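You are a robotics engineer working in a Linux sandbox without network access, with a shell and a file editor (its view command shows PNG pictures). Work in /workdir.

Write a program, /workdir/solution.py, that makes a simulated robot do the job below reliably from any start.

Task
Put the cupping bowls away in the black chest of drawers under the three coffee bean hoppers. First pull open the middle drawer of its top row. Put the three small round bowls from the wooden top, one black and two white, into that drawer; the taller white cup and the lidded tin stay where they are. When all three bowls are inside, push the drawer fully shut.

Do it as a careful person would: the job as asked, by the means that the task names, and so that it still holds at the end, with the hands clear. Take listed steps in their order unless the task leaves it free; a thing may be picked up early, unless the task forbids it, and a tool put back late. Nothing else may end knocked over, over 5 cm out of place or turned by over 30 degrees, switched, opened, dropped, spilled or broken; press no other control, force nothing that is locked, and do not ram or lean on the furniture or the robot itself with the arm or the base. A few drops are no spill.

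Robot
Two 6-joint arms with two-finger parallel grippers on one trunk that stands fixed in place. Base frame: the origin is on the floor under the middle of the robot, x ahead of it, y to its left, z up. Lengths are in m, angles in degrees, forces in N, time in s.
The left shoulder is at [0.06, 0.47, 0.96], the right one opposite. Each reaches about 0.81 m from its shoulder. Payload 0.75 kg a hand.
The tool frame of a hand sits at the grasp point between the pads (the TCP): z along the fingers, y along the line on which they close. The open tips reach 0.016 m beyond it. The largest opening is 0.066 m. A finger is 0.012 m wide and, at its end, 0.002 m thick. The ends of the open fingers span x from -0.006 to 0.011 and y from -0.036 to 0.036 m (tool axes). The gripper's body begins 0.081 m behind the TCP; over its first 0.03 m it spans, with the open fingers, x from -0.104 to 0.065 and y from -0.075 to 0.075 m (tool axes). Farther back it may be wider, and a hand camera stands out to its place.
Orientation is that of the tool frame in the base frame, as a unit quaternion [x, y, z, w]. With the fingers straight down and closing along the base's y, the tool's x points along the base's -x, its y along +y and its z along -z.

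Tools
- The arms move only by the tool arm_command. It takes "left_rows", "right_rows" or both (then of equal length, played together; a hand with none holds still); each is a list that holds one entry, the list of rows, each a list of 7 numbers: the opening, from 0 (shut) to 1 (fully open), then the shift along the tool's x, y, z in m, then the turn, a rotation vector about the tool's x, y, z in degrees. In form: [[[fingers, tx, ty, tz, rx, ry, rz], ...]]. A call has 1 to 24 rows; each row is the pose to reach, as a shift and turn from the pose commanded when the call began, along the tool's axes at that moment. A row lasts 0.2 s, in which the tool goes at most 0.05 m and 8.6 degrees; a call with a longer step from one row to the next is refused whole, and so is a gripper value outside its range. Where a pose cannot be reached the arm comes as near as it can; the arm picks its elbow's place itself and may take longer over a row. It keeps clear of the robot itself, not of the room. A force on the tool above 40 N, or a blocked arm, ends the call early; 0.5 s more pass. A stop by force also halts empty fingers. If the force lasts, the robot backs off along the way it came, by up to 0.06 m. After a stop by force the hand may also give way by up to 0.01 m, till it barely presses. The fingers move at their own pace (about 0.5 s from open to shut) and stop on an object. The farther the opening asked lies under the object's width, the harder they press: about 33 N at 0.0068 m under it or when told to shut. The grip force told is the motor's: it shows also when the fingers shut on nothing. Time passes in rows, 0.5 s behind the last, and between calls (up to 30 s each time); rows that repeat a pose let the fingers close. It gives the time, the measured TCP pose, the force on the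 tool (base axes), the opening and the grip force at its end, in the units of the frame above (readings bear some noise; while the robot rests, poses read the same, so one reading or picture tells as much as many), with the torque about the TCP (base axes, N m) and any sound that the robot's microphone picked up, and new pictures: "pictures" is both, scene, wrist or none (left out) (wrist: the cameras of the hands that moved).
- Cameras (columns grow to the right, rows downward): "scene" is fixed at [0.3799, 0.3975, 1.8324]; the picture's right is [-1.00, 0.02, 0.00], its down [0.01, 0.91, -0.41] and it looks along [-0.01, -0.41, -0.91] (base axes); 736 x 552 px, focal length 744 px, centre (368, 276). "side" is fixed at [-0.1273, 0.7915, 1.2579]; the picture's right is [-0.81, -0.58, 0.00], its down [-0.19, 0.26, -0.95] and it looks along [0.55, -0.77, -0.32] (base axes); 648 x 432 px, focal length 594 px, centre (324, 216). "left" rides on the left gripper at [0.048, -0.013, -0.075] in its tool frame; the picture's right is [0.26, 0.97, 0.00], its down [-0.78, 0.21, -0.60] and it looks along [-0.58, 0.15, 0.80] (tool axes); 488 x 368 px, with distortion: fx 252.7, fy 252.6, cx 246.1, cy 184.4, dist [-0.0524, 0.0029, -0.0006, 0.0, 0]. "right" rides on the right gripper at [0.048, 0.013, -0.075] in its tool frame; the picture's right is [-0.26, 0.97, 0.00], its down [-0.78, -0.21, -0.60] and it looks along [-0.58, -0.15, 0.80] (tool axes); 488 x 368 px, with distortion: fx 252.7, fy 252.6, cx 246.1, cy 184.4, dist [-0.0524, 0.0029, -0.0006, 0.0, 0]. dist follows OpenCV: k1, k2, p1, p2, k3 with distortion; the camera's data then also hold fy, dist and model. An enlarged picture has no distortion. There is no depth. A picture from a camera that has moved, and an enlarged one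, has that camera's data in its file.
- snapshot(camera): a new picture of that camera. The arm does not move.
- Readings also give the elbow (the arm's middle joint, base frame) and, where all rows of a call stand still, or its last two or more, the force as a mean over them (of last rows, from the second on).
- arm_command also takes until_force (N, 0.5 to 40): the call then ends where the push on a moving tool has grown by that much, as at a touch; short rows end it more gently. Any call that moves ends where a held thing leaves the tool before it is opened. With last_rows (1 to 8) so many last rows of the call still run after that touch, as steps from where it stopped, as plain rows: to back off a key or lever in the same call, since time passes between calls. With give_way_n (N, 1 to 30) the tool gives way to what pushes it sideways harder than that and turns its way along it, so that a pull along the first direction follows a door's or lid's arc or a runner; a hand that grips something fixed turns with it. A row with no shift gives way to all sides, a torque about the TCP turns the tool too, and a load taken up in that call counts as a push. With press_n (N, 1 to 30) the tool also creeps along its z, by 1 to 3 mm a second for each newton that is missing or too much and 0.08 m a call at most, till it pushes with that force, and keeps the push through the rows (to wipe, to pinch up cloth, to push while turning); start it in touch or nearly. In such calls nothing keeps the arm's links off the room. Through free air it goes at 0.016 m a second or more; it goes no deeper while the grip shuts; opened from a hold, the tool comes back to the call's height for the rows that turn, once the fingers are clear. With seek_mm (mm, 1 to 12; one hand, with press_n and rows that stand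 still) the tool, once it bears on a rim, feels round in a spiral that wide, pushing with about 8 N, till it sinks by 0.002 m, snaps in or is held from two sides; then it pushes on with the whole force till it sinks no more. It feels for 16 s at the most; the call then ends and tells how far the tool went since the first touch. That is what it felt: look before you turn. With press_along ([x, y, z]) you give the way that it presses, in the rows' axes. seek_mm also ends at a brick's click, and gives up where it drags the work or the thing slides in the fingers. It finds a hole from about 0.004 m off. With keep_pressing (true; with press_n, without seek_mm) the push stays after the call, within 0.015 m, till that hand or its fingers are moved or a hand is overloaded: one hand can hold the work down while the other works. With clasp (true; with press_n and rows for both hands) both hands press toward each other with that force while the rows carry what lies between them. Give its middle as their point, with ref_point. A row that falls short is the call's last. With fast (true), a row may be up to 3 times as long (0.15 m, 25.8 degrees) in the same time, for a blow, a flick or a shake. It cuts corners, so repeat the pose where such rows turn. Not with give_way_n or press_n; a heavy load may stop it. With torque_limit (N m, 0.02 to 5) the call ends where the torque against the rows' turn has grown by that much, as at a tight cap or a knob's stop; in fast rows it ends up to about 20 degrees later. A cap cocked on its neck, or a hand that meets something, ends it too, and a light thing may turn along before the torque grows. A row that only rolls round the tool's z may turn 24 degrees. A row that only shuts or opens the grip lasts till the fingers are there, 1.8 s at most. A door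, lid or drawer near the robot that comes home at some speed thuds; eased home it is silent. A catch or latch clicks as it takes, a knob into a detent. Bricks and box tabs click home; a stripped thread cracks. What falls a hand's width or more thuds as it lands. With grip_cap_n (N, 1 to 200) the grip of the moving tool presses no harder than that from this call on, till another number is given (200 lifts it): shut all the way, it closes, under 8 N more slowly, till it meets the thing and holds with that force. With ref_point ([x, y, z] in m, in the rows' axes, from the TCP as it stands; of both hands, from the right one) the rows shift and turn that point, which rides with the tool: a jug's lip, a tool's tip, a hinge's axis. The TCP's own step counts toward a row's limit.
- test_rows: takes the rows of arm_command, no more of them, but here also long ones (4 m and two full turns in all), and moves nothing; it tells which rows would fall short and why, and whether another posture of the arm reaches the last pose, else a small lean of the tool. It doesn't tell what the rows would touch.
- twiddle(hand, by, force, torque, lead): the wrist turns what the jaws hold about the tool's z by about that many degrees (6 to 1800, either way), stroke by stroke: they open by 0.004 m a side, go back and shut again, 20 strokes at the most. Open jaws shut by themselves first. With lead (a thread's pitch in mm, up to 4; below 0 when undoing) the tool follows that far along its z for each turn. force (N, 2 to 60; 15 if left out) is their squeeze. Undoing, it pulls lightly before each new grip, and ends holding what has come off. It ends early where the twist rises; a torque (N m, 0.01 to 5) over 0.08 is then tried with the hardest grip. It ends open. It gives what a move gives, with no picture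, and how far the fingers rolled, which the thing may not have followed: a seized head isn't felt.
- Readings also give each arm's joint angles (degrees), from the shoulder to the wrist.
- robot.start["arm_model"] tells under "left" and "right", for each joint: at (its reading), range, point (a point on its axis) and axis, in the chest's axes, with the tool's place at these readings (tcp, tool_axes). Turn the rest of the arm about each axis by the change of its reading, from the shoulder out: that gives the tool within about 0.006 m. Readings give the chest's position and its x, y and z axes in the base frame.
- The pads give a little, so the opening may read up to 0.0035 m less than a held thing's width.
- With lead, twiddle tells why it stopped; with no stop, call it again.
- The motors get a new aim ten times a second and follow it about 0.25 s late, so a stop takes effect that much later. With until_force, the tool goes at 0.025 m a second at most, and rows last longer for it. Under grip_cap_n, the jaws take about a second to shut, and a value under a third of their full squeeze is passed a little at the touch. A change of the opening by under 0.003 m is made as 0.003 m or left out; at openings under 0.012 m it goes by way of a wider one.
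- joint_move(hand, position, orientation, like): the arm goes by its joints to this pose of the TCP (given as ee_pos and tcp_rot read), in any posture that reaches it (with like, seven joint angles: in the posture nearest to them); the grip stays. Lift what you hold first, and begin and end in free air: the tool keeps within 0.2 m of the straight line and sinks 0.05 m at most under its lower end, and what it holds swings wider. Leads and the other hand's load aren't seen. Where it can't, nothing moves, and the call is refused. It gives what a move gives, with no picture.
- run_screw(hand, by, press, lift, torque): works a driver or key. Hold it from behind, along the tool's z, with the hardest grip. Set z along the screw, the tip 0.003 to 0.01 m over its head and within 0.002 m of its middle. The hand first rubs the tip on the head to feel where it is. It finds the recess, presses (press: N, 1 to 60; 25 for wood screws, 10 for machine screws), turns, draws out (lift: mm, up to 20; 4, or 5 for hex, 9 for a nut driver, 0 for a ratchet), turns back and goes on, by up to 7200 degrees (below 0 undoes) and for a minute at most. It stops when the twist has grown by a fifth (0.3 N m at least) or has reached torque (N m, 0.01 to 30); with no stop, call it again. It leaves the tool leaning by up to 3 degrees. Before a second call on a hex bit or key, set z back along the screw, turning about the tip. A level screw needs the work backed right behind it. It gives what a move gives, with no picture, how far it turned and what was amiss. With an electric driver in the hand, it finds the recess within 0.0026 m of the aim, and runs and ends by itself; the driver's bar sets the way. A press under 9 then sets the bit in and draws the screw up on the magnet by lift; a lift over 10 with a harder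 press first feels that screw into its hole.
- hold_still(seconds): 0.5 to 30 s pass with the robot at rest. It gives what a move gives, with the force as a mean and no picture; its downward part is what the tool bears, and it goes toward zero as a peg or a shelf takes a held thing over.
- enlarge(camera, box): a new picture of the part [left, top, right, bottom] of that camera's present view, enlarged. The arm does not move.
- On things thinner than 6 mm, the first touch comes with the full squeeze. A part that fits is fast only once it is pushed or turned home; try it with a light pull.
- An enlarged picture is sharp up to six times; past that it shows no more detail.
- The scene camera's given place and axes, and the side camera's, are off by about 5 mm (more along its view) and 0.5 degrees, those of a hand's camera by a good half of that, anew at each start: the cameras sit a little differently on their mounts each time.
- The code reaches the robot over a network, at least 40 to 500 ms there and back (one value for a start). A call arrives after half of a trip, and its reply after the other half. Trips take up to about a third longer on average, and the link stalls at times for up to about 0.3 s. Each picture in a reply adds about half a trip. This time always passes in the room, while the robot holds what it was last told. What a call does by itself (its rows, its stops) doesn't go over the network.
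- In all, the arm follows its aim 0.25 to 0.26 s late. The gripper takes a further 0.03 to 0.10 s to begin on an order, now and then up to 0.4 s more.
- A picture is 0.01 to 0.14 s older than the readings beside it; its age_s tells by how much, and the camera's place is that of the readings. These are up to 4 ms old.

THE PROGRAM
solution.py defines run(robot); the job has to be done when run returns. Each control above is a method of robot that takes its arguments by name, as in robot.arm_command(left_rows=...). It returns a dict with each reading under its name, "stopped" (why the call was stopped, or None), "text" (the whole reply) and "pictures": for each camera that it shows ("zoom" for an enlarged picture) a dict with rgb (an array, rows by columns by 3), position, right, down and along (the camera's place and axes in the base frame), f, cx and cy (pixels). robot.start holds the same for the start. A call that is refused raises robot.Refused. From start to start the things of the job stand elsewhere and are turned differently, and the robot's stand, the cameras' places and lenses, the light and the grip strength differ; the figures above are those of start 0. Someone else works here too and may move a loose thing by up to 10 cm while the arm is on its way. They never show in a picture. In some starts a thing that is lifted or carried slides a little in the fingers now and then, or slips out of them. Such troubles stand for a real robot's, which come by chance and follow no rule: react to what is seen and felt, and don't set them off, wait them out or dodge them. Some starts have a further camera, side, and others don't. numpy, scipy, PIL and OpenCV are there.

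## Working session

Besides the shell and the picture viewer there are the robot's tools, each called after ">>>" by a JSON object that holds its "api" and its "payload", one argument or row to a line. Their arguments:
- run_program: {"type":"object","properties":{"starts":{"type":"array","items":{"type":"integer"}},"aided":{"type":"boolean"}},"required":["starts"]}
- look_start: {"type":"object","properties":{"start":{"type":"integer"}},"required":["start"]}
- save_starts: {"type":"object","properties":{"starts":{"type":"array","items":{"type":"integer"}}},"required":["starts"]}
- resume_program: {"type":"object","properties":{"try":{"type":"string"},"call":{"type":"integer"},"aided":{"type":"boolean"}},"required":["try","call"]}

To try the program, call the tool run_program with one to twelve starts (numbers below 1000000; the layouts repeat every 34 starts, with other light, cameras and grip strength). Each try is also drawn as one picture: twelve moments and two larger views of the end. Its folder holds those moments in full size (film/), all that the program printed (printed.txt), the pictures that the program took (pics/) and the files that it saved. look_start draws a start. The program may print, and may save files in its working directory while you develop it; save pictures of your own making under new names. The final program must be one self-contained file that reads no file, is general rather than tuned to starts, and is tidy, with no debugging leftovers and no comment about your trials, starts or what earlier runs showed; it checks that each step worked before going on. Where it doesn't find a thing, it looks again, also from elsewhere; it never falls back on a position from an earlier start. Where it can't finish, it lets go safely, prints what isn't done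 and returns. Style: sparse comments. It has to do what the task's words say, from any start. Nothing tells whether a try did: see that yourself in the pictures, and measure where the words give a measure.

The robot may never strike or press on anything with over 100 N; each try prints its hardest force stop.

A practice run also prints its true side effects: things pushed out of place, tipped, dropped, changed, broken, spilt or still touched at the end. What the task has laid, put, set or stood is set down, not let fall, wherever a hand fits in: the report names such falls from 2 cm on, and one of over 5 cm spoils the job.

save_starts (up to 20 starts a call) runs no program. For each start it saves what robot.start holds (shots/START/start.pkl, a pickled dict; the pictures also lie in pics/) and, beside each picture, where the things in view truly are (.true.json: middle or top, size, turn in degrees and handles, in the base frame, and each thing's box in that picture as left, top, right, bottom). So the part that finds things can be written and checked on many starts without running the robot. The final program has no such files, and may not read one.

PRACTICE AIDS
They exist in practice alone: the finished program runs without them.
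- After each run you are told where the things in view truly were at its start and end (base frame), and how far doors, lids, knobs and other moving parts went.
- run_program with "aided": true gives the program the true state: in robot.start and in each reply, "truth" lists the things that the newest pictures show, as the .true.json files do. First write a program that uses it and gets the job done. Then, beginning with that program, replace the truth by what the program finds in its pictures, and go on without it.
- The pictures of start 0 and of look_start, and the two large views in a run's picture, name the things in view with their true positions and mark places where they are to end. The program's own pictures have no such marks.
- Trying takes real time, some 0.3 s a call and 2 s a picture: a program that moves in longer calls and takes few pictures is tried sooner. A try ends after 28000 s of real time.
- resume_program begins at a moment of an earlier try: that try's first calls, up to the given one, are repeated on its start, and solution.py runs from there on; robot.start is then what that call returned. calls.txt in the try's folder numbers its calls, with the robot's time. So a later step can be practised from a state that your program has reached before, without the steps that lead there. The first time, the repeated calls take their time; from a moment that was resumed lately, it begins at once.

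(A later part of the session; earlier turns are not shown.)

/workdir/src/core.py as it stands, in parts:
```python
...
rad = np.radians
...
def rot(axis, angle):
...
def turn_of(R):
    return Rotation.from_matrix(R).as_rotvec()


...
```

>>> {"api": "run_program", "payload": {
  "starts": [0,1,5,29]
}}

```text
start 0: the program ran to its end; ended at 426 s after 184 calls; force stops 0; side effects: none; picture: runs/013_start0/film.png
truly, at the start (base frame, m): top spare lid drawer middle [0.573, 0.235, 0.754], slid to 0.0 (shut 0.0, open 0.218); cupping bowl middle [0.48, -0.07, 0.93], turned 162.0 degrees; cupping bowl middle [0.5, 0.066, 0.93], turned 90.0 degrees; cupping bowl middle [0.625, -0.064, 0.93], turned 90.0 degrees; decaf bean bin lever middle [0.595, 0.104, 1.166], turned to -0.0 degrees (shut 0.0, open 50.0); kenya bean bin lever middle [0.595, 0.314, 1.166], turned to -0.0 degrees (shut 0.0, open 50.0)
truly, at the end (base frame, m): top spare lid drawer middle [0.573, 0.235, 0.754], slid to -0.0 (shut 0.0, open 0.218); cupping bowl middle [0.572, 0.172, 0.726], turned 104.0 degrees; cupping bowl middle [0.658, 0.231, 0.726], turned 101.0 degrees; cupping bowl middle [0.572, 0.293, 0.726], turned -86.0 degrees; brazil bean bin lever middle [0.595, 0.524, 1.166], turned to -0.0 degrees (shut 0.0, open 50.0); kenya bean bin lever middle [0.595, 0.314, 1.166], turned to -0.0 degrees (shut 0.0, open 50.0); bean cup middle [0.62, 0.58, 0.955], turned 90.0 degrees
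truly, parts that move: top spare lid drawer slides from 0 (shut) to 218 (open) mm: 0 at the start, 0 to 218.4 on the way, -0 at the end; decaf bean bin lever turns from 0 (shut) to 50 (open) degrees: -0 at the start, -0 to -0 on the way, -0 at the end; kenya bean bin lever turns from 0 (shut) to 50 (open) degrees: -0 at the start, -0 to -0 on the way, -0 at the end; second spare lid drawer slides from 0 (shut) to 218 (open) mm: 0 at the start, 0 to 0 on the way, 0 at the end; top sachet drawer slides from 0 (shut) to 218 (open) mm: 0 at the start, 0 to 0 on the way, 0 at the end; top napkin drawer slides from 0 (shut) to 218 (open) mm: 0 at the start, 0 to 0 on the way, 0 at the end; second sachet drawer slides from 0 (shut) to 218 (open) mm: 0 at the start, 0 to 0 on the way, 0 at the end; second napkin drawer slides from 0 (shut) to 218 (open) mm: 0 at the start, 0 to 0 on the way, 0 at the end
0, 0, 0] F [-8, 6, 8] w 0 lead [3, 7, 0, 8, 0, -4] 
 390.0    mv l at [18, 0, 830] err [0, -1, -1] [0, 0, 0] F [-8, 7, 7] w 0 lead [4, 9, -2, 10, 3, -2] 
 391.0    nudge at [196, -8, 8284] aim [252, 3, 8251] F [-23, 13, 14] 
 393.4    mv l at [-63, -1, 842] err [0, 0, -1] [0, 0, 0] F [6, -7, -14] w 0 lead [-4, -13, 6, -6, 3, 0] 
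 393.4 MEASURE_DRAWER -0.0021243436251288314
 393.4   plan viewpoint w 729 gap 35 [-1.17, -0.21, 2.25, 1.19, 1.06, 2.02]
 393.4    route ends [25, 35] ('gap', 25, 'len', 192) [-67, -12, 129, 68, 61, 116]
 397.6    mv l at [-100, 2, 1030] err [-4, 1, 0] [0, 0, 0] F [3, 1, -9] w 66 lead [4, -8, -8, -3, -3, 5] 
 397.6   look 44 left sc 107 0.53 chg [1, 0, 0] [0, 1, 1] pulled 26 place [433, 240] 0.5 off [2, -1, 1, 2, 6, 39]
 397.6 SHOVE 1
 397.6   plan shove_plan w 16 gap 16 [4.73, 1.29, 0.01, -0.02, 0.01, -0.03, -0.0, 0.83, 0.03]
 397.6    route ends [35, 22] ('gap', 22, 'len', 187) [-66, 28, 139, 109, 69, -83]
 406.5    mv l at [-75, -3, 845] err [0, -2, -1] [1, 1, -1] F [3, -5, 6] w 0 lead [-4, 10, 7, 1, 6, -8] 
 406.5   look 45 left sc 26 0.49 chg [-1, 0, -1] [0, -3, 0] pulled 27 place [433, 239] 0.5 off [2, 0, 1, 2, 6, 39]
 407.4    mv l at [-75, 0, 845] err [-1, 1, -1] [0, 0, 0] F [4, -3, 5] w 0 lead [-2, 8, 7, 0, 3, -7] 
 409.2    mv l at [-21, -1, 830] err [2, 0, 0] [0, 0, 0] F [-8, 8, 7] w 0 lead [0, 9, -5, -1, -1, 2] 
 410.4    mv l at [2, -2, 831] err [0, -1, 0] [0, 0, 0] F [-8, 8, 8] w 0 lead [2, 12, -3, 7, 6, -3] 
 413.8    mv l at [18, -2, 828] err [0, -2, -3] [1, 0, 0] F [-7, 7, 6] w 0 lead [3, 8, -2, 6, 3, -4] 
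 414.8    nudge at [195, -21, 8265] aim [250, -12, 8238] F [-25, 12, 13] 
 417.2    mv l at [-63, -1, 840] err [0, -1, -1] [0, 0, 0] F [5, -7, -13] w 0 lead [-4, -10, 7, -2, 3, -7] 
 417.2 MEASURE_DRAWER -0.0009817243898716452
 417.2   plan viewpoint w 675 gap 35 [-0.94, -0.05, 1.73, 0.55, 1.38, -0.84]
 417.2    route ends [19, 35] ('gap', 19, 'len', 226) [-54, -3, 99, 31, 79, -48]
 422.4    mv l at [-75, -2, 1059] err [0, -2, -1] [0, 0, -1] F [0, -1, -8] w 66 lead [3, -14, -4, -5, 3, 2] 
 422.4   look 46 left sc 111 0.54 chg [0, 0, -1] [0, -1, 1] pulled 0 place [433, 239] 0.5 off [2, 0, 1, 2, 6, 39]
 422.4 PARK left
 422.4    route ends [35, 35] ('gap', 35, 'len', 269) [0, -30, 105, 0, 105, 0]
 425.5    mv l at [-186, 234, 1129] err [-5, 0, 2] [-1, -1, 0] F [10, 0, 7] w 66 lead [-7, -2, 3, 5, 2, -8] 
Done: the three bowls are in the drawer and it is shut.








































cpu 126 looks 47

start 1: the program ran to its end; ended at 312 s after 130 calls; force stops 0; side effects: none; picture: runs/013_start1/film.png
truly, at the start (base frame, m): top spare lid drawer middle [0.522, 0.501, 0.754], slid to 0.0 (shut 0.0, open 0.218); cupping bowl middle [0.687, 0.241, 0.93], turned -109.0 degrees; cupping bowl middle [0.545, 0.374, 0.93], turned 135.0 degrees; cupping bowl middle [0.725, 0.371, 0.93], turned 135.0 degrees; kenya bean bin lever middle [0.482, 0.572, 1.166], turned to -0.0 degrees (shut 0.0, open 50.0); brazil bean bin lever middle [0.333, 0.721, 1.166], turned to -0.0 degrees (shut 0.0, open 50.0); decaf bean bin lever middle [0.63, 0.424, 1.166], turned to -0.0 degrees (shut 0.0, open 50.0); bean cup middle [0.311, 0.778, 0.955], turned 135.0 degrees
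truly, at the end (base frame, m): top spare lid drawer middle [0.522, 0.501, 0.754], slid to -0.0 (shut 0.0, open 0.218); cupping bowl middle [0.482, 0.548, 0.726], turned 67.0 degrees; cupping bowl middle [0.587, 0.566, 0.726], turned 121.0 degrees; cupping bowl middle [0.557, 0.471, 0.726], turned 70.0 degrees; kenya bean bin lever middle [0.482, 0.572, 1.166], turned to -0.0 degrees (shut 0.0, open 50.0); brazil bean bin lever middle [0.333, 0.721, 1.166], turned to -0.0 degrees (shut 0.0, open 50.0); bean cup middle [0.311, 0.778, 0.955], turned 135.0 degrees; decaf bean bin lever middle [0.63, 0.424, 1.166], turned to -0.0 degrees (shut 0.0, open 50.0); kenya bean bin hopper lid middle [0.471, 0.641, 1.466], turned to -0.0 degrees (shut 0.0, open 100.0); top napkin drawer middle [0.31, 0.713, 0.754], slid to 0.0 (shut 0.0, open 0.218)
truly, parts that move: top spare lid drawer slides from 0 (shut) to 218 (open) mm: 0 at the start, 0 to 218.4 on the way, -0 at the end; kenya bean bin lever turns from 0 (shut) to 50 (open) degrees: -0 at the start, -0 to -0 on the way, -0 at the end; brazil bean bin lever turns from 0 (shut) to 50 (open) degrees: -0 at the start, -0 to -0 on the way, -0 at the end; decaf bean bin lever turns from 0 (shut) to 50 (open) degrees: -0 at the start, -0 to -0 on the way, -0 at the end; kenya bean bin hopper lid turns from 0 (shut) to 100 (open) degrees: -0 at the start, -0 to -0 on the way, -0 at the end; top napkin drawer slides from 0 (shut) to 218 (open) mm: 0 at the start, 0 to 0 on the way, 0 at the end; top sachet drawer slides from 0 (shut) to 218 (open) mm: 0 at the start, 0 to 0 on the way, 0 at the end; second spare lid drawer slides from 0 (shut) to 218 (open) mm: 0 at the start, 0 to 0 on the way, 0 at the end
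0.05, 1.03, 1.59]
 269.4    route ends [35, 35] ('gap', 35, 'len', 68) [-11, -20, 132, -3, 59, 91]
 273.7    mv l at [-69, 79, 954] err [1, 0, 2] [-1, 0, 0] F [8, -10, 1] w 66 lead [-5, -6, 3, 9, 3, -9] 
 273.7   look 35 left sc 54 0.45 chg [0, 2, 0] [0, -2, 1] pulled 216 place [421, 406] 45.1 off [2, -3, 6, -1, -5, -28]
 273.7     rounds [(1.01, [-91, -47]), (0.77, [-93, 61]), (0.75, [-7, 0]), (0.1, [-9, -85])]
 273.7  stowed [[-93, -47], [-96, 61], [-9, 0]] expected [[-96, -52], [-92, 61], [-6, -3]]
 273.7 SHOVE 1
 273.7   plan shove_plan w 30 gap 21 [6.28, 0.91, 0.07, 0.01, 0.45, -0.05, -0.01, 0.83, 0.21]
 273.7    route ends [35, 24] ('gap', 24, 'len', 230) [-77, 25, 111, 40, 84, -140]
 284.0    mv l at [-253, -18, 870] err [2, -3, 0] [-1, -1, 0] F [8, 12, 4] w 0 lead [-4, 3, -2, -4, -1, 1] 
 284.0   look 36 left sc 66 0.53 chg [2, 3, -1] [0, -1, 2] pulled 216 place [421, 406] 45.2 off [2, -3, 7, -2, -5, -29]
 285.2    nudge at [-2541, -143, 8684] aim [-2574, -125, 8711] F [-6, -7, -4] 
 285.2    mv l at [-254, -14, 868] err [1, 0, -1] [0, -1, 0] F [-6, -7, -4] w 0 lead [-3, -12, 4, -9, -6, 7] 
 287.1    mv l at [-210, -14, 838] err [1, -3, 3] [-1, 0, 0] F [-3, -3, 5] w 0 lead [-1, 5, 7, -4, -8, 5] 
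 287.9    mv l at [-211, -11, 835] err [0, -1, -1] [0, 0, 0] F [-1, -4, 6] w 0 lead [-6, 5, 7, -9, -5, 5] 
 294.1    mv l at [1, -10, 832] err [0, 0, 2] [0, 0, 0] F [-1, 10, 8] w 0 lead [-2, 9, -1, -2, 4, -4] 
 296.5    SOUND ['heard: thud']
 296.5    mv l at [17, -10, 830] err [0, 0, 0] [0, 0, 0] F [-3, 9, 9] w 0 lead [-1, 9, 0, 0, 2, -5] 
 297.5    nudge at [183, -99, 8297] aim [220, -83, 8254] F [-12, 12, 10] 
 299.9    mv l at [-64, -9, 839] err [1, 2, -3] [1, 0, 1] F [2, 2, -9] w 0 lead [-7, -14, 3, -5, -2, -1] 
 299.9 MEASURE_DRAWER -0.0004835874813270795
 299.9   plan viewpoint w 721 gap 35 [-0.69, -0.27, 2.03, 0.67, 0.99, -2.81]
 299.9    route ends [27, 35] ('gap', 27, 'len', 222) [-40, -15, 116, 39, 57, -161]
 305.8    mv l at [-77, -44, 1057] err [-4, 0, 0] [-1, 0, 0] F [-2, -3, -8] w 66 lead [5, -10, -6, -9, -4, 8] 
 305.8   look 37 left sc 125 0.57 chg [0, -1, 2] [-1, 0, 0] pulled 0 place [421, 406] 45.2 off [2, -2, 6, -1, -4, -29]
 305.8 PARK left
 305.8    route ends [35, 35] ('gap', 35, 'len', 223) [0, -30, 105, 0, 105, 0]
 311.5    mv l at [-74, 165, 1126] err [0, -1, 1] [-2, 0, 0] F [1, -3, -9] w 66 lead [-7, -3, -9, 5, 8, -4] 
Done: the three bowls are in the drawer and it is shut.








































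cpu 103 looks 38

start 5: the program ran to its end; ended at 172 s after 92 calls; force stops 1, the hardest at 40 N; side effects: none; picture: runs/013_start5/film.png
truly, at the start (base frame, m): top spare lid drawer middle [0.642, -0.168, 0.754], slid to 0.0 (shut 0.0, open 0.218); cupping bowl middle [0.347, -0.452, 0.93], turned 135.0 degrees; cupping bowl middle [0.501, -0.369, 0.93], turned 115.0 degrees; cupping bowl middle [0.439, -0.527, 0.93], turned 47.0 degrees; refill tin lid middle [0.552, -0.581, 1.025], turned -135.0 degrees; refill tin middle [0.552, -0.581, 0.955], turned -135.0 degrees; decaf bean bin lever middle [0.565, -0.276, 1.166], turned to -0.0 degrees (shut 0.0, open 50.0); top sachet drawer middle [0.43, -0.381, 0.754], slid to 0.0 (shut 0.0, open 0.218); locker door nine middle [0.724, 0.722, 1.208], turned to 0.0 degrees (shut 0.0, open 95.0); locker door thirteen middle [0.724, 0.722, 0.982], turned to 0.0 degrees (shut 0.0, open 95.0)
truly, at the end (base frame, m): top spare lid drawer middle [0.642, -0.168, 0.754], slid to 0.0001 (shut 0.0, open 0.218); cupping bowl middle [0.347, -0.452, 0.93], turned 135.0 degrees; cupping bowl middle [0.501, -0.369, 0.93], turned 115.0 degrees; cupping bowl middle [0.439, -0.527, 0.93], turned 47.0 degrees; decaf bean bin lever middle [0.565, -0.276, 1.166], turned to -0.0 degrees (shut 0.0, open 50.0); kenya bean bin lever middle [0.713, -0.128, 1.166], turned to -0.0 degrees (shut 0.0, open 50.0); brazil bean bin lever middle [0.862, 0.021, 1.166], turned to -0.0 degrees (shut 0.0, open 50.0); top sachet drawer middle [0.43, -0.381, 0.754], slid to 0.0 (shut 0.0, open 0.218)
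truly, parts that move: top spare lid drawer slides from 0 (shut) to 218 (open) mm: 0 at the start, 0 to 0.5 on the way, 0.1 at the end; decaf bean bin lever turns from 0 (shut) to 50 (open) degrees: -0 at the start, -0 to -0 on the way, -0 at the end; top sachet drawer slides from 0 (shut) to 218 (open) mm: 0 at the start, 0 to 0 on the way, 0 at the end; locker door nine turns from 0 (shut) to 95 (open) degrees: 0 at the start, 0 to 0 on the way, 0 at the end; locker door thirteen turns from 0 (shut) to 95 (open) degrees: 0 at the start, 0 to 0 on the way, 0 at the end; kenya bean bin lever turns from 0 (shut) to 50 (open) degrees: -0 at the start, -0 to -0 on the way, -0 at the end; brazil bean bin lever turns from 0 (shut) to 50 (open) degrees: -0 at the start, -0 to -0 on the way, -0 at the end; second spare lid drawer slides from 0 (shut) to 218 (open) mm: 0 at the start, 0 to 0 on the way, 0 at the end
, 42]
 145.9    mv r at [-74, -59, 832] err [-3, 3, 2] [0, 0, 1] F [-1, 4, 4] w 40 lead [-5, 9, 3, -3, -5, -9] 
 145.9   look 13 right sc 45 0.61 chg [-1, 0, 0] [0, 0, -1] pulled 0 place [551, -71] -45.3 off [12, 4, -4, -32, -13, 16]
 147.3    nudge at [-703, -653, 8284] aim [-600, -678, 8217] F [-2, 4, 2] 
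 147.3    mv r at [-70, -65, 828] err [1, -3, -1] [0, -1, -1] F [-2, 4, 2] w 40 lead [-10, 6, 1, 2, 1, -10] 
 149.3    mv r at [-34, -28, 821] err [-3, 13, 14] [3, 0, 0] F [4, -19, 5] w 40 lead [-9, 7, -2, -3, -8, -8] 
 150.6    mv r at [-32, -38, 807] err [0, 3, 0] [0, 0, 0] F [-2, 5, 2] w 40 lead [-7, 4, 8, -1, -5, -9] 
 151.7    mv r at [-30, -45, 802] err [1, -4, -5] [-1, 0, 0] F [2, 0, 0] w 40 lead [-5, 1, 3, -1, -2, -9] 
 152.8    nudge at [-324, -415, 8055] aim [-278, -390, 8075] F [3, -12, 1] 
 152.8    mv r at [-32, -41, 806] err [-1, 0, -2] [0, 0, 0] F [3, -12, 1] w 40 lead [-6, -3, 0, -2, -8, -9] 
 152.8   look 14 right sc 35 0.62 chg [1, 0, 0] [0, 0, -1] pulled 0 place [551, -71] -45.3 off [12, 4, -4, -32, -12, 16]
 154.1    mv r at [-32, -41, 805] err [0, 0, -2] [0, 0, 0] F [-3, 10, -3] w 40 lead [-10, -7, 7, -2, -8, -7] 
 156.2    mv r at [0, -27, 785] err [0, -2, -4] [0, 0, 0] F [3, -18, 8] w 40 lead [-9, 10, -8, -1, -4, -12] 
 157.1    mv r at [0, -24, 789] err [0, 1, 0] [0, 0, 0] F [4, -16, 7] w 40 lead [-7, 9, -9, 2, 1, -11] 
 158.6    jaws 0.0 w 0.0081
 161.3    SOUND ['heard: thud']
 161.3    mv r at [1, -24, 788] err [231, 1, -1] [-6, -15, -9] F [1, 15, -3] w 8 lead [0, 0, 0, 0, 0, 0] stopped in row 10 (right hand): the arm was blocked (hand on something outside); the commanded pose is now the measured one
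 162.2    mv r at [1, -24, 788] err [-1, 0, 0] [0, 0, 0] F [-3, 24, -3] w 8 lead [-7, 1, 0, 5, -1, -4] 
 163.3    jaws 0.4 w 0.0267
 165.6    mv r at [-25, -44, 806] err [1, -8, -20] [-2, 0, 0] F [-3, 20, -10] w 27 lead [-5, -13, -1, -1, 2, -17] 
 165.6 MEASURE_DRAWER -0.0006301906925947181
 165.6   plan viewpoint w 712 gap 35 [0.82, 0.61, 0.78, -0.22, 1.39, 1.32]
 165.6    route ends [17, 35] ('gap', 17, 'len', 287) [47, 35, 45, -13, 80, 76]
 171.7    mv r at [-43, -42, 1050] err [3, -5, 2] [1, 0, 0] F [-1, 1, -6] w 66 lead [-6, 15, -56, 0, 31, -15] 
 171.7   look 15 right sc 126 0.61 chg [1, 0, -1] [0, 0, 0] pulled 0 place [551, -71] -45.3 off [12, 4, -4, -32, -13, 16]
Not done: the tries for this step are used up. 0 of 3 bowls are in the drawer, which stands 0.000 m open.








































cpu 30 looks 16

start 29: the program ran to its end; ended at 460 s after 190 calls; force stops 3, the hardest at 57 N; side effects: none; picture: runs/013_start29/film.png
truly, at the start (base frame, m): top spare lid drawer middle [0.673, 0.335, 0.754], slid to 0.0 (shut 0.0, open 0.218); cupping bowl middle [0.62, 0.042, 0.93], turned 90.0 degrees; cupping bowl middle [0.6, 0.162, 0.93], turned 90.0 degrees; cupping bowl middle [0.66, -0.074, 0.93], turned 94.0 degrees; locker door ten middle [0.301, 1.023, 1.208], turned to 0.0 degrees (shut 0.0, open 95.0); locker door fourteen middle [0.301, 1.023, 0.982], turned to 0.0 degrees (shut 0.0, open 95.0); locker door nine middle [0.101, 1.023, 1.208], turned to 0.0 degrees (shut 0.0, open 95.0); locker door thirteen middle [0.101, 1.023, 0.982], turned to 0.0 degrees (shut 0.0, open 95.0); locker door eleven middle [0.501, 1.023, 1.208], turned to 0.0 degrees (shut 0.0, open 95.0); locker door fifteen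 middle [0.501, 1.023, 0.982], turned to 0.0 degrees (shut 0.0, open 95.0); locker door eighteen middle [0.301, 1.023, 0.758], turned to 0.0 degrees (shut 0.0, open 95.0); locker door seventeen middle [0.101, 1.023, 0.758], turned to 0.0 degrees (shut 0.0, open 95.0)
truly, at the end (base frame, m): top spare lid drawer middle [0.673, 0.335, 0.754], slid to -0.0 (shut 0.0, open 0.218); cupping bowl middle [0.66, 0.279, 0.726], turned 25.0 degrees; cupping bowl middle [0.781, 0.308, 0.726], turned 143.0 degrees; cupping bowl middle [0.678, 0.389, 0.726], turned -142.0 degrees; kenya bean bin lever middle [0.695, 0.414, 1.166], turned to -0.0 degrees (shut 0.0, open 50.0)
truly, parts that move: top spare lid drawer slides from 0 (shut) to 218 (open) mm: 0 at the start, 0 to 218.4 on the way, -0 at the end; locker door ten turns from 0 (shut) to 95 (open) degrees: 0 at the start, 0 to 0 on the way, 0 at the end; locker door fourteen turns from 0 (shut) to 95 (open) degrees: 0 at the start, 0 to 0 on the way, 0 at the end; locker door nine turns from 0 (shut) to 95 (open) degrees: 0 at the start, 0 to 0 on the way, 0 at the end; locker door thirteen turns from 0 (shut) to 95 (open) degrees: 0 at the start, 0 to 0 on the way, 0 at the end; locker door eleven turns from 0 (shut) to 95 (open) degrees: 0 at the start, 0 to 0 on the way, 0 at the end; locker door fifteen turns from 0 (shut) to 95 (open) degrees: 0 at the start, 0 to 0 on the way, 0 at the end; locker door eighteen turns from 0 (shut) to 95 (open) degrees: 0 at the start, 0 to 0 on the way, 0 at the end
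4, [7, -1])]
 418.3  stowed [[-89, -56], [-93, 54], [-1, -1]] expected [[-86, 52], [-88, -58], [-2, 1]]
 418.3 SHOVE 1
 418.3   plan shove_plan w 29 gap 21 [-0.05, 0.91, 0.12, -0.05, 0.45, 0.03, -0.0, 0.83, 0.21]
 418.3    route ends [35, 22] ('gap', 22, 'len', 210) [-67, -1, 155, 83, 52, -140]
 429.4    mv l at [-246, -14, 872] err [3, -1, 3] [-1, -1, 1] F [2, -1, 6] w 0 lead [-3, 1, 3, -1, 0, 4] 
 429.4   look 48 left sc 53 0.47 chg [0, 0, -1] [-1, -1, 2] pulled 210 place [538, 335] -0.3 off [-4, 0, 1, 5, -14, 13]
 430.7    mv l at [-249, -11, 869] err [0, 1, -1] [0, -1, 0] F [3, -4, 0] w 0 lead [0, -5, -1, -9, -5, 15] 
 432.8    mv l at [-203, -10, 838] err [2, -4, 3] [-1, -1, 0] F [-7, 6, 6] w 0 lead [5, 1, -5, 1, -9, 3] 
 433.9    nudge at [-2036, -83, 8350] aim [-2057, -56, 8333] F [1, -3, 5] 
 433.9    mv l at [-204, -8, 835] err [2, -2, -1] [1, 0, -1] F [1, -3, 5] w 0 lead [1, -1, 3, -6, -4, 6] 
 435.0    nudge at [-2058, -44, 8354] aim [-2060, -47, 8410] F [5, -8, -14] 
 435.0    mv l at [-206, -4, 835] err [0, 2, 0] [0, 0, 0] F [5, -8, -14] w 0 lead [-1, -14, 3, -6, 0, 2] 
 440.4    mv l at [0, -8, 830] err [-1, -2, 0] [0, 0, 0] F [-8, 4, 9] w 0 lead [3, 2, -5, 1, 2, 0] 
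 442.9    SOUND ['heard: thud']
 442.9    mv l at [17, -6, 829] err [1, 0, 0] [1, 0, 0] F [-9, 3, 10] w 0 lead [2, 1, -4, 2, 1, 0] 
 443.9    nudge at [190, -66, 8293] aim [253, -57, 8309] F [-29, 8, 13] 
 445.0    nudge at [187, -69, 8278] aim [187, -69, 8278] F [-15, 3, 8] stopped in row 2 (left hand): the force on the tool passed its limit at 57 N (the readings are from after the stop); the commanded pose is now the measured one
 447.2    mv l at [-62, -13, 841] err [2, 2, 1] [0, 0, 0] F [9, -5, -13] w 0 lead [-8, -13, 3, -12, -1, 4] 
 447.2 MEASURE_DRAWER -0.0014554318422992651
 447.2   plan viewpoint w 677 gap 35 [-0.54, -0.04, 1.85, 0.62, 0.72, -2.81]
 447.2    route ends [35, 35] ('gap', 34, 'len', 220) [-31, -2, 106, 35, 41, -161]
 453.9    mv l at [-48, -44, 1056] err [-5, 0, 2] [-1, 0, -1] F [2, -3, -6] w 66 lead [1, -1, -18, -10, 7, 6] 
 453.9   look 49 left sc 125 0.57 chg [0, -1, 1] [0, 0, 0] pulled 0 place [538, 335] -0.3 off [-4, 0, 0, 5, -14, 13]
 453.9 PARK left
 453.9    route ends [35, 35] ('gap', 35, 'len', 306) [0, -30, 105, 0, 105, 0]
 459.7    mv l at [-282, 135, 1130] err [0, 1, 3] [-2, -1, -1] F [2, -1, -7] w 66 lead [-18, 5, -17, 7, 10, -15] 
Done: the three bowls are in the drawer and it is shut.








































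cpu 135 looks 50
```

```bash
cd /workdir && grep -v '^$' runs/013_start5/printed.txt | cut -c1-260 | head -52; echo; grep -n -B4 -A2 "stopped in" runs/013_start29/printed.txt | cut -c1-260 | head -40
```

```text
   0.0 PARK left
   0.0    route ends [35, 35] ('gap', 35, 'len', 146) [0, -30, 105, 0, 105, 0]
   5.4    mv l at [-584, 158, 1130] err [0, -2, 2] [0, -1, 0] F [8, 7, 7] w 66 lead [0, -7, 5, 0, 3, 0] 
   5.4 PARK right
   5.4    route ends [35, 35] ('gap', 35, 'len', 56) [0, -30, 105, 0, 105, 0]
   6.9    nudge at [888, -4977, 11290] aim [865, -5011, 11294] F [6, 6, 6] 
   6.9    mv r at [89, -498, 1129] err [-1, -1, 2] [0, 0, 0] F [6, 6, 6] w 66 lead [-2, -7, 4, 0, 3, -3] 
   6.9 MEASURE_DRAWER 0.0
   6.9   plan viewpoint w 681 gap 33 [0.62, 0.47, 1.02, 0.35, 1.31, 0.66]
   6.9    route ends [35, 33] ('gap', 32, 'len', 457) [36, 27, 58, 20, 75, 38]
  13.7    mv r at [-29, -74, 1047] err [0, 0, -2] [0, 0, 0] F [-3, -20, -6] w 66 lead [-3, 1, -4, 8, -8, 1] 
  13.7   look 0 right sc 129 0.59 chg [-15, 9, -6] [6, -28, -14] pulled 0 place [546, -68] -45.6 off [13, -2, 6, -31, -21, 17]
  13.7 PULL_HANDLE
  13.7   plan pull_plan w 102 gap 19 [1.0, -0.02, 1.06, 0.45, -0.33, 0.14, 0.23]
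  13.7    route ends [35, 35] ('gap', 34, 'len', 230) [63, 52, 76, -70, 70, 45]
  20.5    mv r at [-71, -63, 827] err [0, 1, -2] [0, 0, 0] F [-2, 3, 4] w 40 lead [3, -1, 4, -3, -4, 5] 
  20.5   look 1 right sc 45 0.63 chg [-7, 3, 3] [3, -3, -11] pulled 0 place [549, -71] -45.4 off [13, 1, 0, -32, -15, 16]
  21.9    nudge at [-689, -643, 8213] aim [-695, -619, 8329] F [-5, 12, -3] 
  21.9    mv r at [-69, -64, 821] err [2, 0, -7] [0, 0, 0] F [-5, 12, -3] w 40 lead [-1, -15, 4, 1, -4, 3] 
  23.0    nudge at [-689, -679, 8196] aim [-740, -633, 8411] F [0, 7, -6] 
  23.0    mv r at [-69, -68, 820] err [2, -4, -9] [-1, 0, 0] F [0, 7, -6] w 40 lead [3, -23, -1, 3, 1, 2] 
  24.0    nudge at [-716, -646, 8271] aim [-775, -572, 8507] F [-1, 3, -7] 
  24.0    mv r at [-72, -65, 827] err [-1, -1, -1] [0, 0, 0] F [-1, 3, -7] w 40 lead [3, -23, -5, 1, -4, 4] 
  26.1    mv r at [-31, -43, 806] err [0, 0, -1] [0, 0, 0] F [1, -16, 6] w 40 lead [0, 0, -7, 0, -1, 1] 
  26.1   look 2 right sc 35 0.64 chg [0, 0, 0] [1, 0, -4] pulled 0 place [550, -71] -45.3 off [12, 2, -1, -31, -14, 16]
  27.4    mv r at [-31, -41, 806] err [0, 1, -1] [0, 0, 0] F [5, -17, 6] w 40 lead [3, -3, -4, 4, -1, 0] 
  29.3    mv r at [0, -24, 789] err [0, 1, 0] [0, 0, 0] F [2, -18, 6] w 40 lead [0, -2, -1, -1, -4, 2] 
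  30.6    jaws 0.0 w 0.0078
  33.4    SOUND ['heard: thud']
  33.4    mv r at [1, -24, 788] err [231, 1, -1] [-6, -14, -9] F [1, 12, -2] w 8 lead [0, 0, 0, 0, 0, 0] stopped in row 11 (right hand): the arm was blocked (hand on something outside); the commanded pose is now the measured one
  34.4    mv r at [1, -24, 788] err [-1, 0, 0] [0, 0, 0] F [1, 17, -2] w 8 lead [-2, -2, 3, 2, -5, 0] 
  35.7    jaws 0.4 w 0.0267
  38.2    mv r at [-33, -38, 832] err [-8, 0, 6] [2, 1, 0] F [-3, 20, -9] w 27 lead [-6, -15, -2, 7, -1, -19] 
  38.2 MEASURE_DRAWER -0.0013432845665242413
  38.2   plan viewpoint w 711 gap 35 [0.84, 0.61, 0.78, -0.25, 1.35, 1.45]
  38.2    route ends [12, 35] ('gap', 12, 'len', 266) [48, 35, 45, -14, 78, 83]
  44.1    mv r at [-61, -35, 1046] err [-8, -5, -1] [1, 1, 0] F [-1, -1, -8] w 66 lead [-8, 9, -46, 6, 24, -13] 
  44.1   look 3 right sc 133 0.6 chg [3, 0, -2] [2, -1, -2] pulled 0 place [551, -70] -45.3 off [12, 2, -1, -32, -13, 17]
  44.1 PULL_HANDLE
  44.1   plan pull_plan w 103 gap 19 [1.0, -0.02, 1.06, 0.43, -0.35, 0.11, 0.23]
  44.1    route ends [35, 35] ('gap', 35, 'len', 219) [63, 51, 76, -70, 69, 43]
  50.5    mv r at [-79, -62, 831] err [-8, 1, 2] [0, 0, 1] F [0, 4, 3] w 40 lead [-5, 9, 5, -4, -7, -13] 
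  50.5   look 4 right sc 45 0.61 chg [-2, 0, 0] [0, 0, -1] pulled 0 place [551, -70] -45.3 off [12, 2, -2, -32, -13, 17]
  51.9    nudge at [-721, -634, 8283] aim [-634, -633, 8236] F [-4, 8, 1] 
  51.9    mv r at [-72, -63, 828] err [-1, -1, -1] [0, 0, 0] F [-4, 8, 1] w 40 lead [-10, 2, 4, -1, -8, -11] 
  53.8    mv r at [-34, -29, 822] err [-2, 12, 15] [3, 1, 0] F [4, -18, 6] w 40 lead [-9, 10, -7, -3, -8, -12] 
  55.3    mv r at [-32, -42, 805] err [0, 0, -2] [0, 0, 0] F [1, 4, 4] w 40 lead [-5, 9, 4, -3, -3, -11] 
  55.3   look 5 right sc 35 0.63 chg [0, 0, 0] [1, 1, -1] pulled 0 place [551, -71] -45.3 off [12, 2, -2, -32, -13, 17]
  56.7    nudge at [-307, -452, 8037] aim [-253, -434, 8073] F [0, 3, -3] 
  56.7    mv r at [-31, -45, 804] err [1, -3, -3] [-1, -1, 0] F [0, 3, -3] w 40 lead [-6, -3, -1, -2, -3, -11] 
  57.8    nudge at [-323, -431, 8035] aim [-256, -375, 8113] F [1, -8, -2] 
  57.8    mv r at [-32, -43, 803] err [-1, -1, -3] [0, 0, 0] F [1, -8, -2] w 40 lead [-9, -6, -9, 4, -7, -14] 

26-  30.9    mv l at [-34, -11, 809] err [-2, -1, -2] [0, 0, 0] F [-1, 2, -10] w 40 lead [-2, -23, -6, 2, -5, -9] 
27-  31.8    mv l at [-32, -11, 812] err [1, -1, 1] [0, 0, 0] F [10, -6, -10] w 40 lead [-1, -24, 1, -1, -4, -7] 
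28-  33.9    mv l at [0, -8, 789] err [0, 1, 0] [0, 0, 0] F [-11, 3, 7] w 40 lead [-3, -1, -8, -7, -8, -2] 
29-  35.2    jaws 0.0 w 0.0066
30:  36.5    mv l at [-3, -8, 791] err [227, 1, 2] [0, -32, 1] F [8, 0, -2] w 7 lead [0, 0, 0, 0, 0, 0] stopped in row 4 (left hand): the force on the tool passed its limit at 40 N (the readings are from after the stop); the commanded pose is now the measured 
31-  37.3    mv l at [2, -8, 791] err [3, 0, 0] [0, 0, 0] F [-3, 4, -2] w 7 lead [-2, -2, -1, 2, -1, -6] 
32-  38.8    jaws 0.4 w 0.0267
--
49-  57.9   look 5 left sc 36 0.57 chg [0, 0, -1] [2, 0, 2] pulled 0 place [536, 335] -0.2 off [-3, -5, 7, 3, -13, 13]
50-  59.0    mv l at [-33, -4, 811] err [0, 1, -1] [0, 0, 0] F [3, -4, 2] w 40 lead [2, 1, 4, 3, -9, -2] 
51-  60.8    mv l at [0, -4, 789] err [0, -1, 0] [0, 0, -1] F [-11, 3, 7] w 40 lead [2, 6, -5, 0, -9, -2] 
52-  62.1    jaws 0.0 w 0.0067
53:  67.1    mv l at [-217, -2, 790] err [13, 1, 1] [0, -1, 1] F [0, 2, 0] w 7 lead [0, 0, 0, 0, 0, 0] stopped in row 21 (left hand): the force on the tool passed its limit at 47 N (the readings are from after the stop); the commanded pose is now the measured 
54-  68.0    mv l at [-215, -3, 790] err [1, 0, 0] [0, 0, 0] F [-11, 5, 8] w 7 lead [2, 5, -5, -18, -1, 9] 
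55-  69.3    jaws 0.4 w 0.0259
--
335- 440.4    mv l at [0, -8, 830] err [-1, -2, 0] [0, 0, 0] F [-8, 4, 9] w 0 lead [3, 2, -5, 1, 2, 0] 
336- 442.9    SOUND ['heard: thud']
337- 442.9    mv l at [17, -6, 829] err [1, 0, 0] [1, 0, 0] F [-9, 3, 10] w 0 lead [2, 1, -4, 2, 1, 0] 
338- 443.9    nudge at [190, -66, 8293] aim [253, -57, 8309] F [-29, 8, 13] 
339: 445.0    nudge at [187, -69, 8278] aim [187, -69, 8278] F [-15, 3, 8] stopped in row 2 (left hand): the force on the tool passed its limit at 57 N (the readings are from after the stop); the commanded pose is now the measured one
340- 447.2    mv l at [-62, -13, 841] err [2, 2, 1] [0, 0, 0] F [9, -5, -13] w 0 lead [-8, -13, 3, -12, -1, 4] 
341- 447.2 MEASURE_DRAWER -0.0014554318422992651
```

View /workdir/runs/013_start5/film.png

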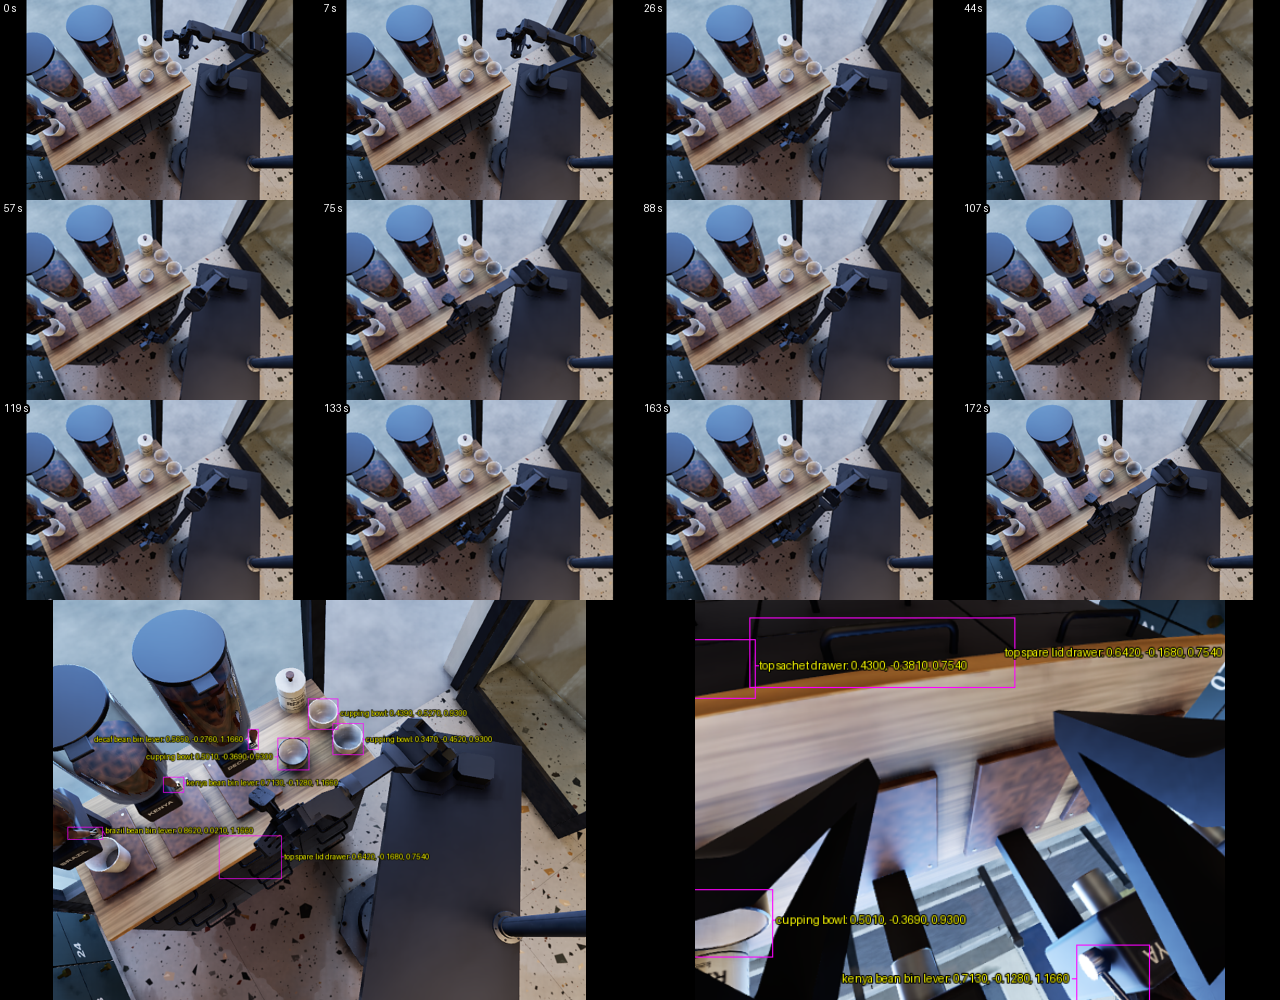

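```bash
cd /workdir && grep "stopped in" runs/013_start5/printed.txt | cut -c1-220; head -20 runs/013_start5/calls.txt | cut -c1-150; grep -h "jaws 0.0" -A2 runs/013_start{0,1}/printed.txt | head -8 | cut -c1-200
cat src/core.py > solution.py; cat >> solution.py <<'EOF'

def run(robot):
    np.set_printoptions(linewidth=200,suppress=True,precision=1)
    r=robot.start;C=rot(2,rad(-45))
    R=Rotation.from_quat(r['right_tcp_rot']).as_matrix();p0=np.array(r['right_ee_pos']);j0=np.array(r['right_joint angles'])
    print(r['text'][:1200])
    d=R.T@C@[-.005,0,0]
    for k in range(22):
        r=robot.arm_command(right_rows=[[[0,*d,0,0,0]]*3])
        print(5*k+5,(np.array(r['right_ee_pos'])-p0)@C*1e3,'F',np.array(r['right_force'])@C,np.array(r['right_mean force'])@C if 'right_mean force' in r else '','T',np.array(r['right_ft_torque'])@C*10,'dj',np.array(r['right_joint angles'])-j0,r['right_width'],r['stopped'],r.get('heard'))
        if r['stopped']: break
EOF
```

```text
  33.4    mv r at [1, -24, 788] err [231, 1, -1] [-6, -14, -9] F [1, 12, -2] w 8 lead [0, 0, 0, 0, 0, 0] stopped in row 11 (right hand): the arm was blocked (hand on something outside); the commanded pose is now the meas
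  64.8    mv r at [1, -27, 789] err [231, -2, 0] [-6, -15, -10] F [2, 17, -1] w 8 lead [0, 0, 0, 0, 0, 0] stopped in row 11 (right hand): the arm was blocked (hand on something outside); the commanded pose is now the mea
  96.4    mv r at [1, -24, 789] err [231, 1, 0] [-6, -15, -9] F [1, 15, -3] w 8 lead [0, 0, 0, 0, 0, 0] stopped in row 10 (right hand): the force on the tool passed its limit at 40 N (the readings are from after the stop
 128.0    mv r at [1, -24, 789] err [231, 1, 0] [-5, -15, -9] F [3, 11, -4] w 8 lead [0, 0, 0, 0, 0, 0] stopped in row 10 (right hand): the arm was blocked (hand on something outside); the commanded pose is now the measu
 161.3    mv r at [1, -24, 788] err [231, 1, -1] [-6, -15, -9] F [1, 15, -3] w 8 lead [0, 0, 0, 0, 0, 0] stopped in row 10 (right hand): the arm was blocked (hand on something outside); the commanded pose is now the meas
1 5.4 s arm_command
2 6.9 s arm_command
3 7.1 s snapshot
4 13.7 s arm_command
5 13.9 s snapshot
6 20.5 s arm_command
7 20.6 s snapshot
8 21.9 s arm_command
9 23.0 s arm_command
10 24.0 s arm_command
11 26.1 s arm_command
12 26.3 s snapshot
13 27.4 s arm_command
14 29.3 s arm_command
15 30.6 s arm_command
16 33.4 s arm_command
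17 34.4 s arm_command
18 35.7 s arm_command
19 38.2 s arm_command
20 44.1 s arm_command
  31.4    jaws 0.0 w 0.0066
  34.8    mv l at [-144, -6, 787] err [-1, 0, -2] [0, 0, 0] F [10, -12, -18] w 6 lead [-2, -17, 4, -7, 4, 11] 
  35.5    mv l at [-145, -6, 787] err [-2, 0, 0] [0, 0, 0] F [-1, -1, -19] w 6 lead [5, -12, -4, -1, 1, 7] 
--
  93.7    jaws 0.0 w 0.0074
  95.5    mv l at [65, -126, 970] err [-1, 0, -12] [1, 1, 0] F [0, 1, -12] w 7 lead [-1, -22, -4, 1, -1, -1] 
  96.5    nudge at [669, -1269, 9834] aim [684, -1253, 10079] F [5, -7, -6] 
--
```

>>> {"api": "resume_program", "payload": {
  "try": "013_start5",
  "call": 15
}}

```text
start 5: the program ran to its end; ended at 52 s after 17 calls; force stops 0; side effects: bulk counter spare lid top is still touched; picture: runs/014_start5/film.png
truly, at the start (base frame, m): top spare lid drawer middle [0.642, -0.168, 0.754], slid to 0.0 (shut 0.0, open 0.218); cupping bowl middle [0.347, -0.452, 0.93], turned 135.0 degrees; cupping bowl middle [0.501, -0.369, 0.93], turned 115.0 degrees; cupping bowl middle [0.439, -0.527, 0.93], turned 47.0 degrees; refill tin lid middle [0.552, -0.581, 1.025], turned -135.0 degrees; refill tin middle [0.552, -0.581, 0.955], turned -135.0 degrees; decaf bean bin lever middle [0.565, -0.276, 1.166], turned to -0.0 degrees (shut 0.0, open 50.0); top sachet drawer middle [0.43, -0.381, 0.754], slid to 0.0 (shut 0.0, open 0.218); locker door nine middle [0.724, 0.722, 1.208], turned to 0.0 degrees (shut 0.0, open 95.0); locker door thirteen middle [0.724, 0.722, 0.982], turned to 0.0 degrees (shut 0.0, open 95.0)
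truly, at the end (base frame, m): top spare lid drawer middle [0.642, -0.168, 0.754], slid to 0.0002 (shut 0.0, open 0.218); cupping bowl middle [0.347, -0.452, 0.93], turned 135.0 degrees; cupping bowl middle [0.501, -0.369, 0.93], turned 115.0 degrees; cupping bowl middle [0.439, -0.527, 0.93], turned 47.0 degrees; second spare lid drawer middle [0.642, -0.168, 0.562], slid to 0.0 (shut 0.0, open 0.218); top sachet drawer middle [0.43, -0.381, 0.754], slid to 0.0 (shut 0.0, open 0.218); top napkin drawer middle [0.854, 0.044, 0.754], slid to 0.0 (shut 0.0, open 0.218); second sachet drawer middle [0.43, -0.381, 0.562], slid to 0.0 (shut 0.0, open 0.218); second napkin drawer middle [0.854, 0.044, 0.562], slid to 0.0 (shut 0.0, open 0.218); kenya bean bin lever middle [0.713, -0.128, 1.166], turned to -0.0 degrees (shut 0.0, open 50.0); decaf bean bin lever middle [0.565, -0.276, 1.166], turned to -0.0 degrees (shut 0.0, open 50.0); bean cup middle [0.919, 0.042, 0.955], turned 45.0 degrees; third spare lid drawer middle [0.642, -0.168, 0.369], slid to 0.0 (shut 0.0, open 0.218)
truly, parts that move: top spare lid drawer slides from 0 (shut) to 218 (open) mm: 0 at the start, 0 to 2.4 on the way, 0.2 at the end; decaf bean bin lever turns from 0 (shut) to 50 (open) degrees: -0 at the start, -0 to -0 on the way, -0 at the end; top sachet drawer slides from 0 (shut) to 218 (open) mm: 0 at the start, 0 to 0 on the way, 0 at the end; locker door nine turns from 0 (shut) to 95 (open) degrees: 0 at the start, 0 to 0 on the way, 0 at the end; locker door thirteen turns from 0 (shut) to 95 (open) degrees: 0 at the start, 0 to 0 on the way, 0 at the end; kenya bean bin lever turns from 0 (shut) to 50 (open) degrees: -0 at the start, -0 to -0 on the way, -0 at the end; brazil bean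 bin lever turns from 0 (shut) to 50 (open) degrees: -0 at the start, -0 to -0 on the way, -0 at the end; second spare lid drawer slides from 0 (shut) to 218 (open) mm: 0 at the start, 0 to 0 on the way, 0 at the end
l's z of: [130.0, -210.0]
chest position: [0.0, -0.0, 0.96]
chest axes: [[1.0, 0.0, 0.0], [0.0, 1.0, 0.0], [0.0, 0.0, 1.0]]
5 [-0.1 -0.1  0. ] F [  4.8 -15.1   6.1] [  5.4 -16.8   6.6] T [0.1 2.1 4. ] dj [ 0.1  0.2  0.  -0.3  0.2  0.4 -0.2] 0.0078 None None
10 [-0.4 -0.2  0. ] F [  7.9 -16.8   6.4] [  8.2 -17.3   6.2] T [1.  1.8 4. ] dj [ 0.1  0.4  0.  -0.8  0.5  0.8 -0.3] 0.0078 None None
15 [-0.6 -0.3  0.1] F [ 10.4 -14.6   5. ] [ 10.4 -14.6   5.4] T [-0.1  2.2  3.8] dj [ 0.2  0.5  0.  -1.1  0.6  1.1 -0.4] 0.0078 None None
20 [-0.9 -0.4  0.1] F [ 12.  -11.    4.4] [ 12.6 -12.3   4.6] T [0.2 2.2 3.1] dj [ 0.3  0.7  0.  -1.3  0.8  1.4 -0.4] 0.0078 None None
25 [-1.4 -0.7  0.4] F [15.8 -8.7  3.7] [15.2 -9.4  3.8] T [-0.4  2.4  3. ] dj [ 0.4  0.9  0.  -1.7  0.9  1.8 -0.4] 0.0078 None None
30 [-1.8 -0.8  0.3] F [17.2 -9.   2.7] [17.5 -8.9  3.4] T [-0.1  2.1  2.9] dj [ 0.5  1.2  0.  -2.3  1.2  2.3 -0.6] 0.0078 None None
35 [-2.5 -0.6  0.2] F [19.8 -5.9  2.7] [20.  -6.8  2.1] T [-0.3  3.   3.1] dj [ 0.5  1.4  0.  -2.6  1.4  2.7 -0.7] 0.0078 None None
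40 [-2.9 -0.8  0.2] F [22.7 -3.2  1.3] [22.5 -4.2  1.6] T [-0.8  2.5  2.6] dj [ 0.6  1.6  0.  -3.1  1.6  3.1 -1. ] 0.0078 None None
45 [-3.  -1.1  0. ] F [24.3 -5.3  2. ] [24.4 -5.6  1.8] T [-0.8  3.   3.5] dj [ 0.7  1.9  0.  -3.6  1.9  3.6 -1.3] 0.0078 None None
50 [-3.2 -1.1  0. ] F [26.9 -3.9  1.9] [26.5 -4.2  0.9] T [-1.4  3.3  4.1] dj [ 0.7  2.1  0.  -4.   2.2  4.  -1.5] 0.0078 None None
55 [-3.4 -1.1 -0.1] F [28.8 -4.5  1.1] [27.9 -5.1  1.7] T [-1.4  3.5  4.4] dj [ 0.8  2.4  0.  -4.7  2.6  4.5 -1.9] 0.0078 None None
60 [-3.5 -1.2 -0.1] F [30.4 -3.5  1.7] [29.9 -3.5  1.7] T [-1.6  3.4  5.1] dj [ 0.8  2.6  0.  -5.1  2.8  4.9 -2.1] 0.0078 None None
65 [-3.5 -1.3 -0.2] F [32.  -2.3  1. ] [31.7 -3.1  1.2] T [-2.2  3.5  5. ] dj [ 0.9  2.8  0.  -5.6  3.1  5.3 -2.3] 0.0078 None None
70 [-3.4 -1.3 -0.4] F [30.4  9.3  1. ] [31.3  3.3  0.6] T [-3.4  3.5  2. ] dj [ 0.9  3.1  0.  -6.2  3.4  5.8 -2.7] 0.0078 None None
75 [-3.5 -1.3 -0.3] F [35.9 -2.5  1.8] [35.3 -3.   1.2] T [-2.3  3.4  5.9] dj [ 0.9  3.2  0.  -6.4  3.5  6.  -2.8] 0.0078 None None
80 [-3.5 -1.4 -0.4] F [36.1 -1.1  1.3] [36.7 -1.9  1. ] T [-2.7  3.4  5.8] dj [ 0.9  3.4  0.  -6.8  3.8  6.4 -2.9] 0.0078 None None
85 [-2.  -0.4 -0.3] F [-0.6 12.3 -3.6] [38.3 -1.5  0.7] T [-4.  -0.9 -3.5] dj [ 0.7  3.8  0.  -7.7  4.1  6.7 -3.7] 0.0078 stopped in row 3 (right hand): the arm was blocked (hand on something outside); the commanded pose is now the measured one None
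```

```bash
cd /workdir && cat src/core.py > solution.py; cat >> solution.py <<'EOF'

def run(robot):
    np.set_printoptions(linewidth=200,suppress=True,precision=1)
    r=robot.start;C=rot(2,rad(-45))
    R0=Rotation.from_quat(r['right_tcp_rot']).as_matrix();p0=np.array(r['right_ee_pos']);j0=np.array(r['right_joint angles'])
    S=[p0,R0]
    def go(*keys,**kw):
        rows=[]
        for u,a in keys:
            p=p0+C@[-u/1e3,0,0];R=C@rot(1,rad(-a))@C.T@R0
            rows.append([0,*((p-S[0])@S[1]),*np.degrees(turn_of(S[1].T@R))])
        r=robot.arm_command(right_rows=[rows],**kw);S[:]=p,R
        Rm=Rotation.from_quat(r['right_tcp_rot']).as_matrix()
        print(keys[-1],(np.array(r['right_ee_pos'])-p0)@C*1e3,np.degrees(turn_of(Rm@R0.T))@C,'F',np.array(r['right_force'])@C,'dj',np.array(r['right_joint angles'])-j0,r['right_width'],r['stopped'],r.get('heard'))
        return r['stopped']
    go((10,5),(20,10),(30,15))
    go((40,15),(50,15),(55,15))
    for u in (55,65,72):
        if go((u,15),(u,8),(u,1),(u,-4)):return
        if go((u,3),(u,10),(u,15)):return
EOF
```

```text
(no output)
```

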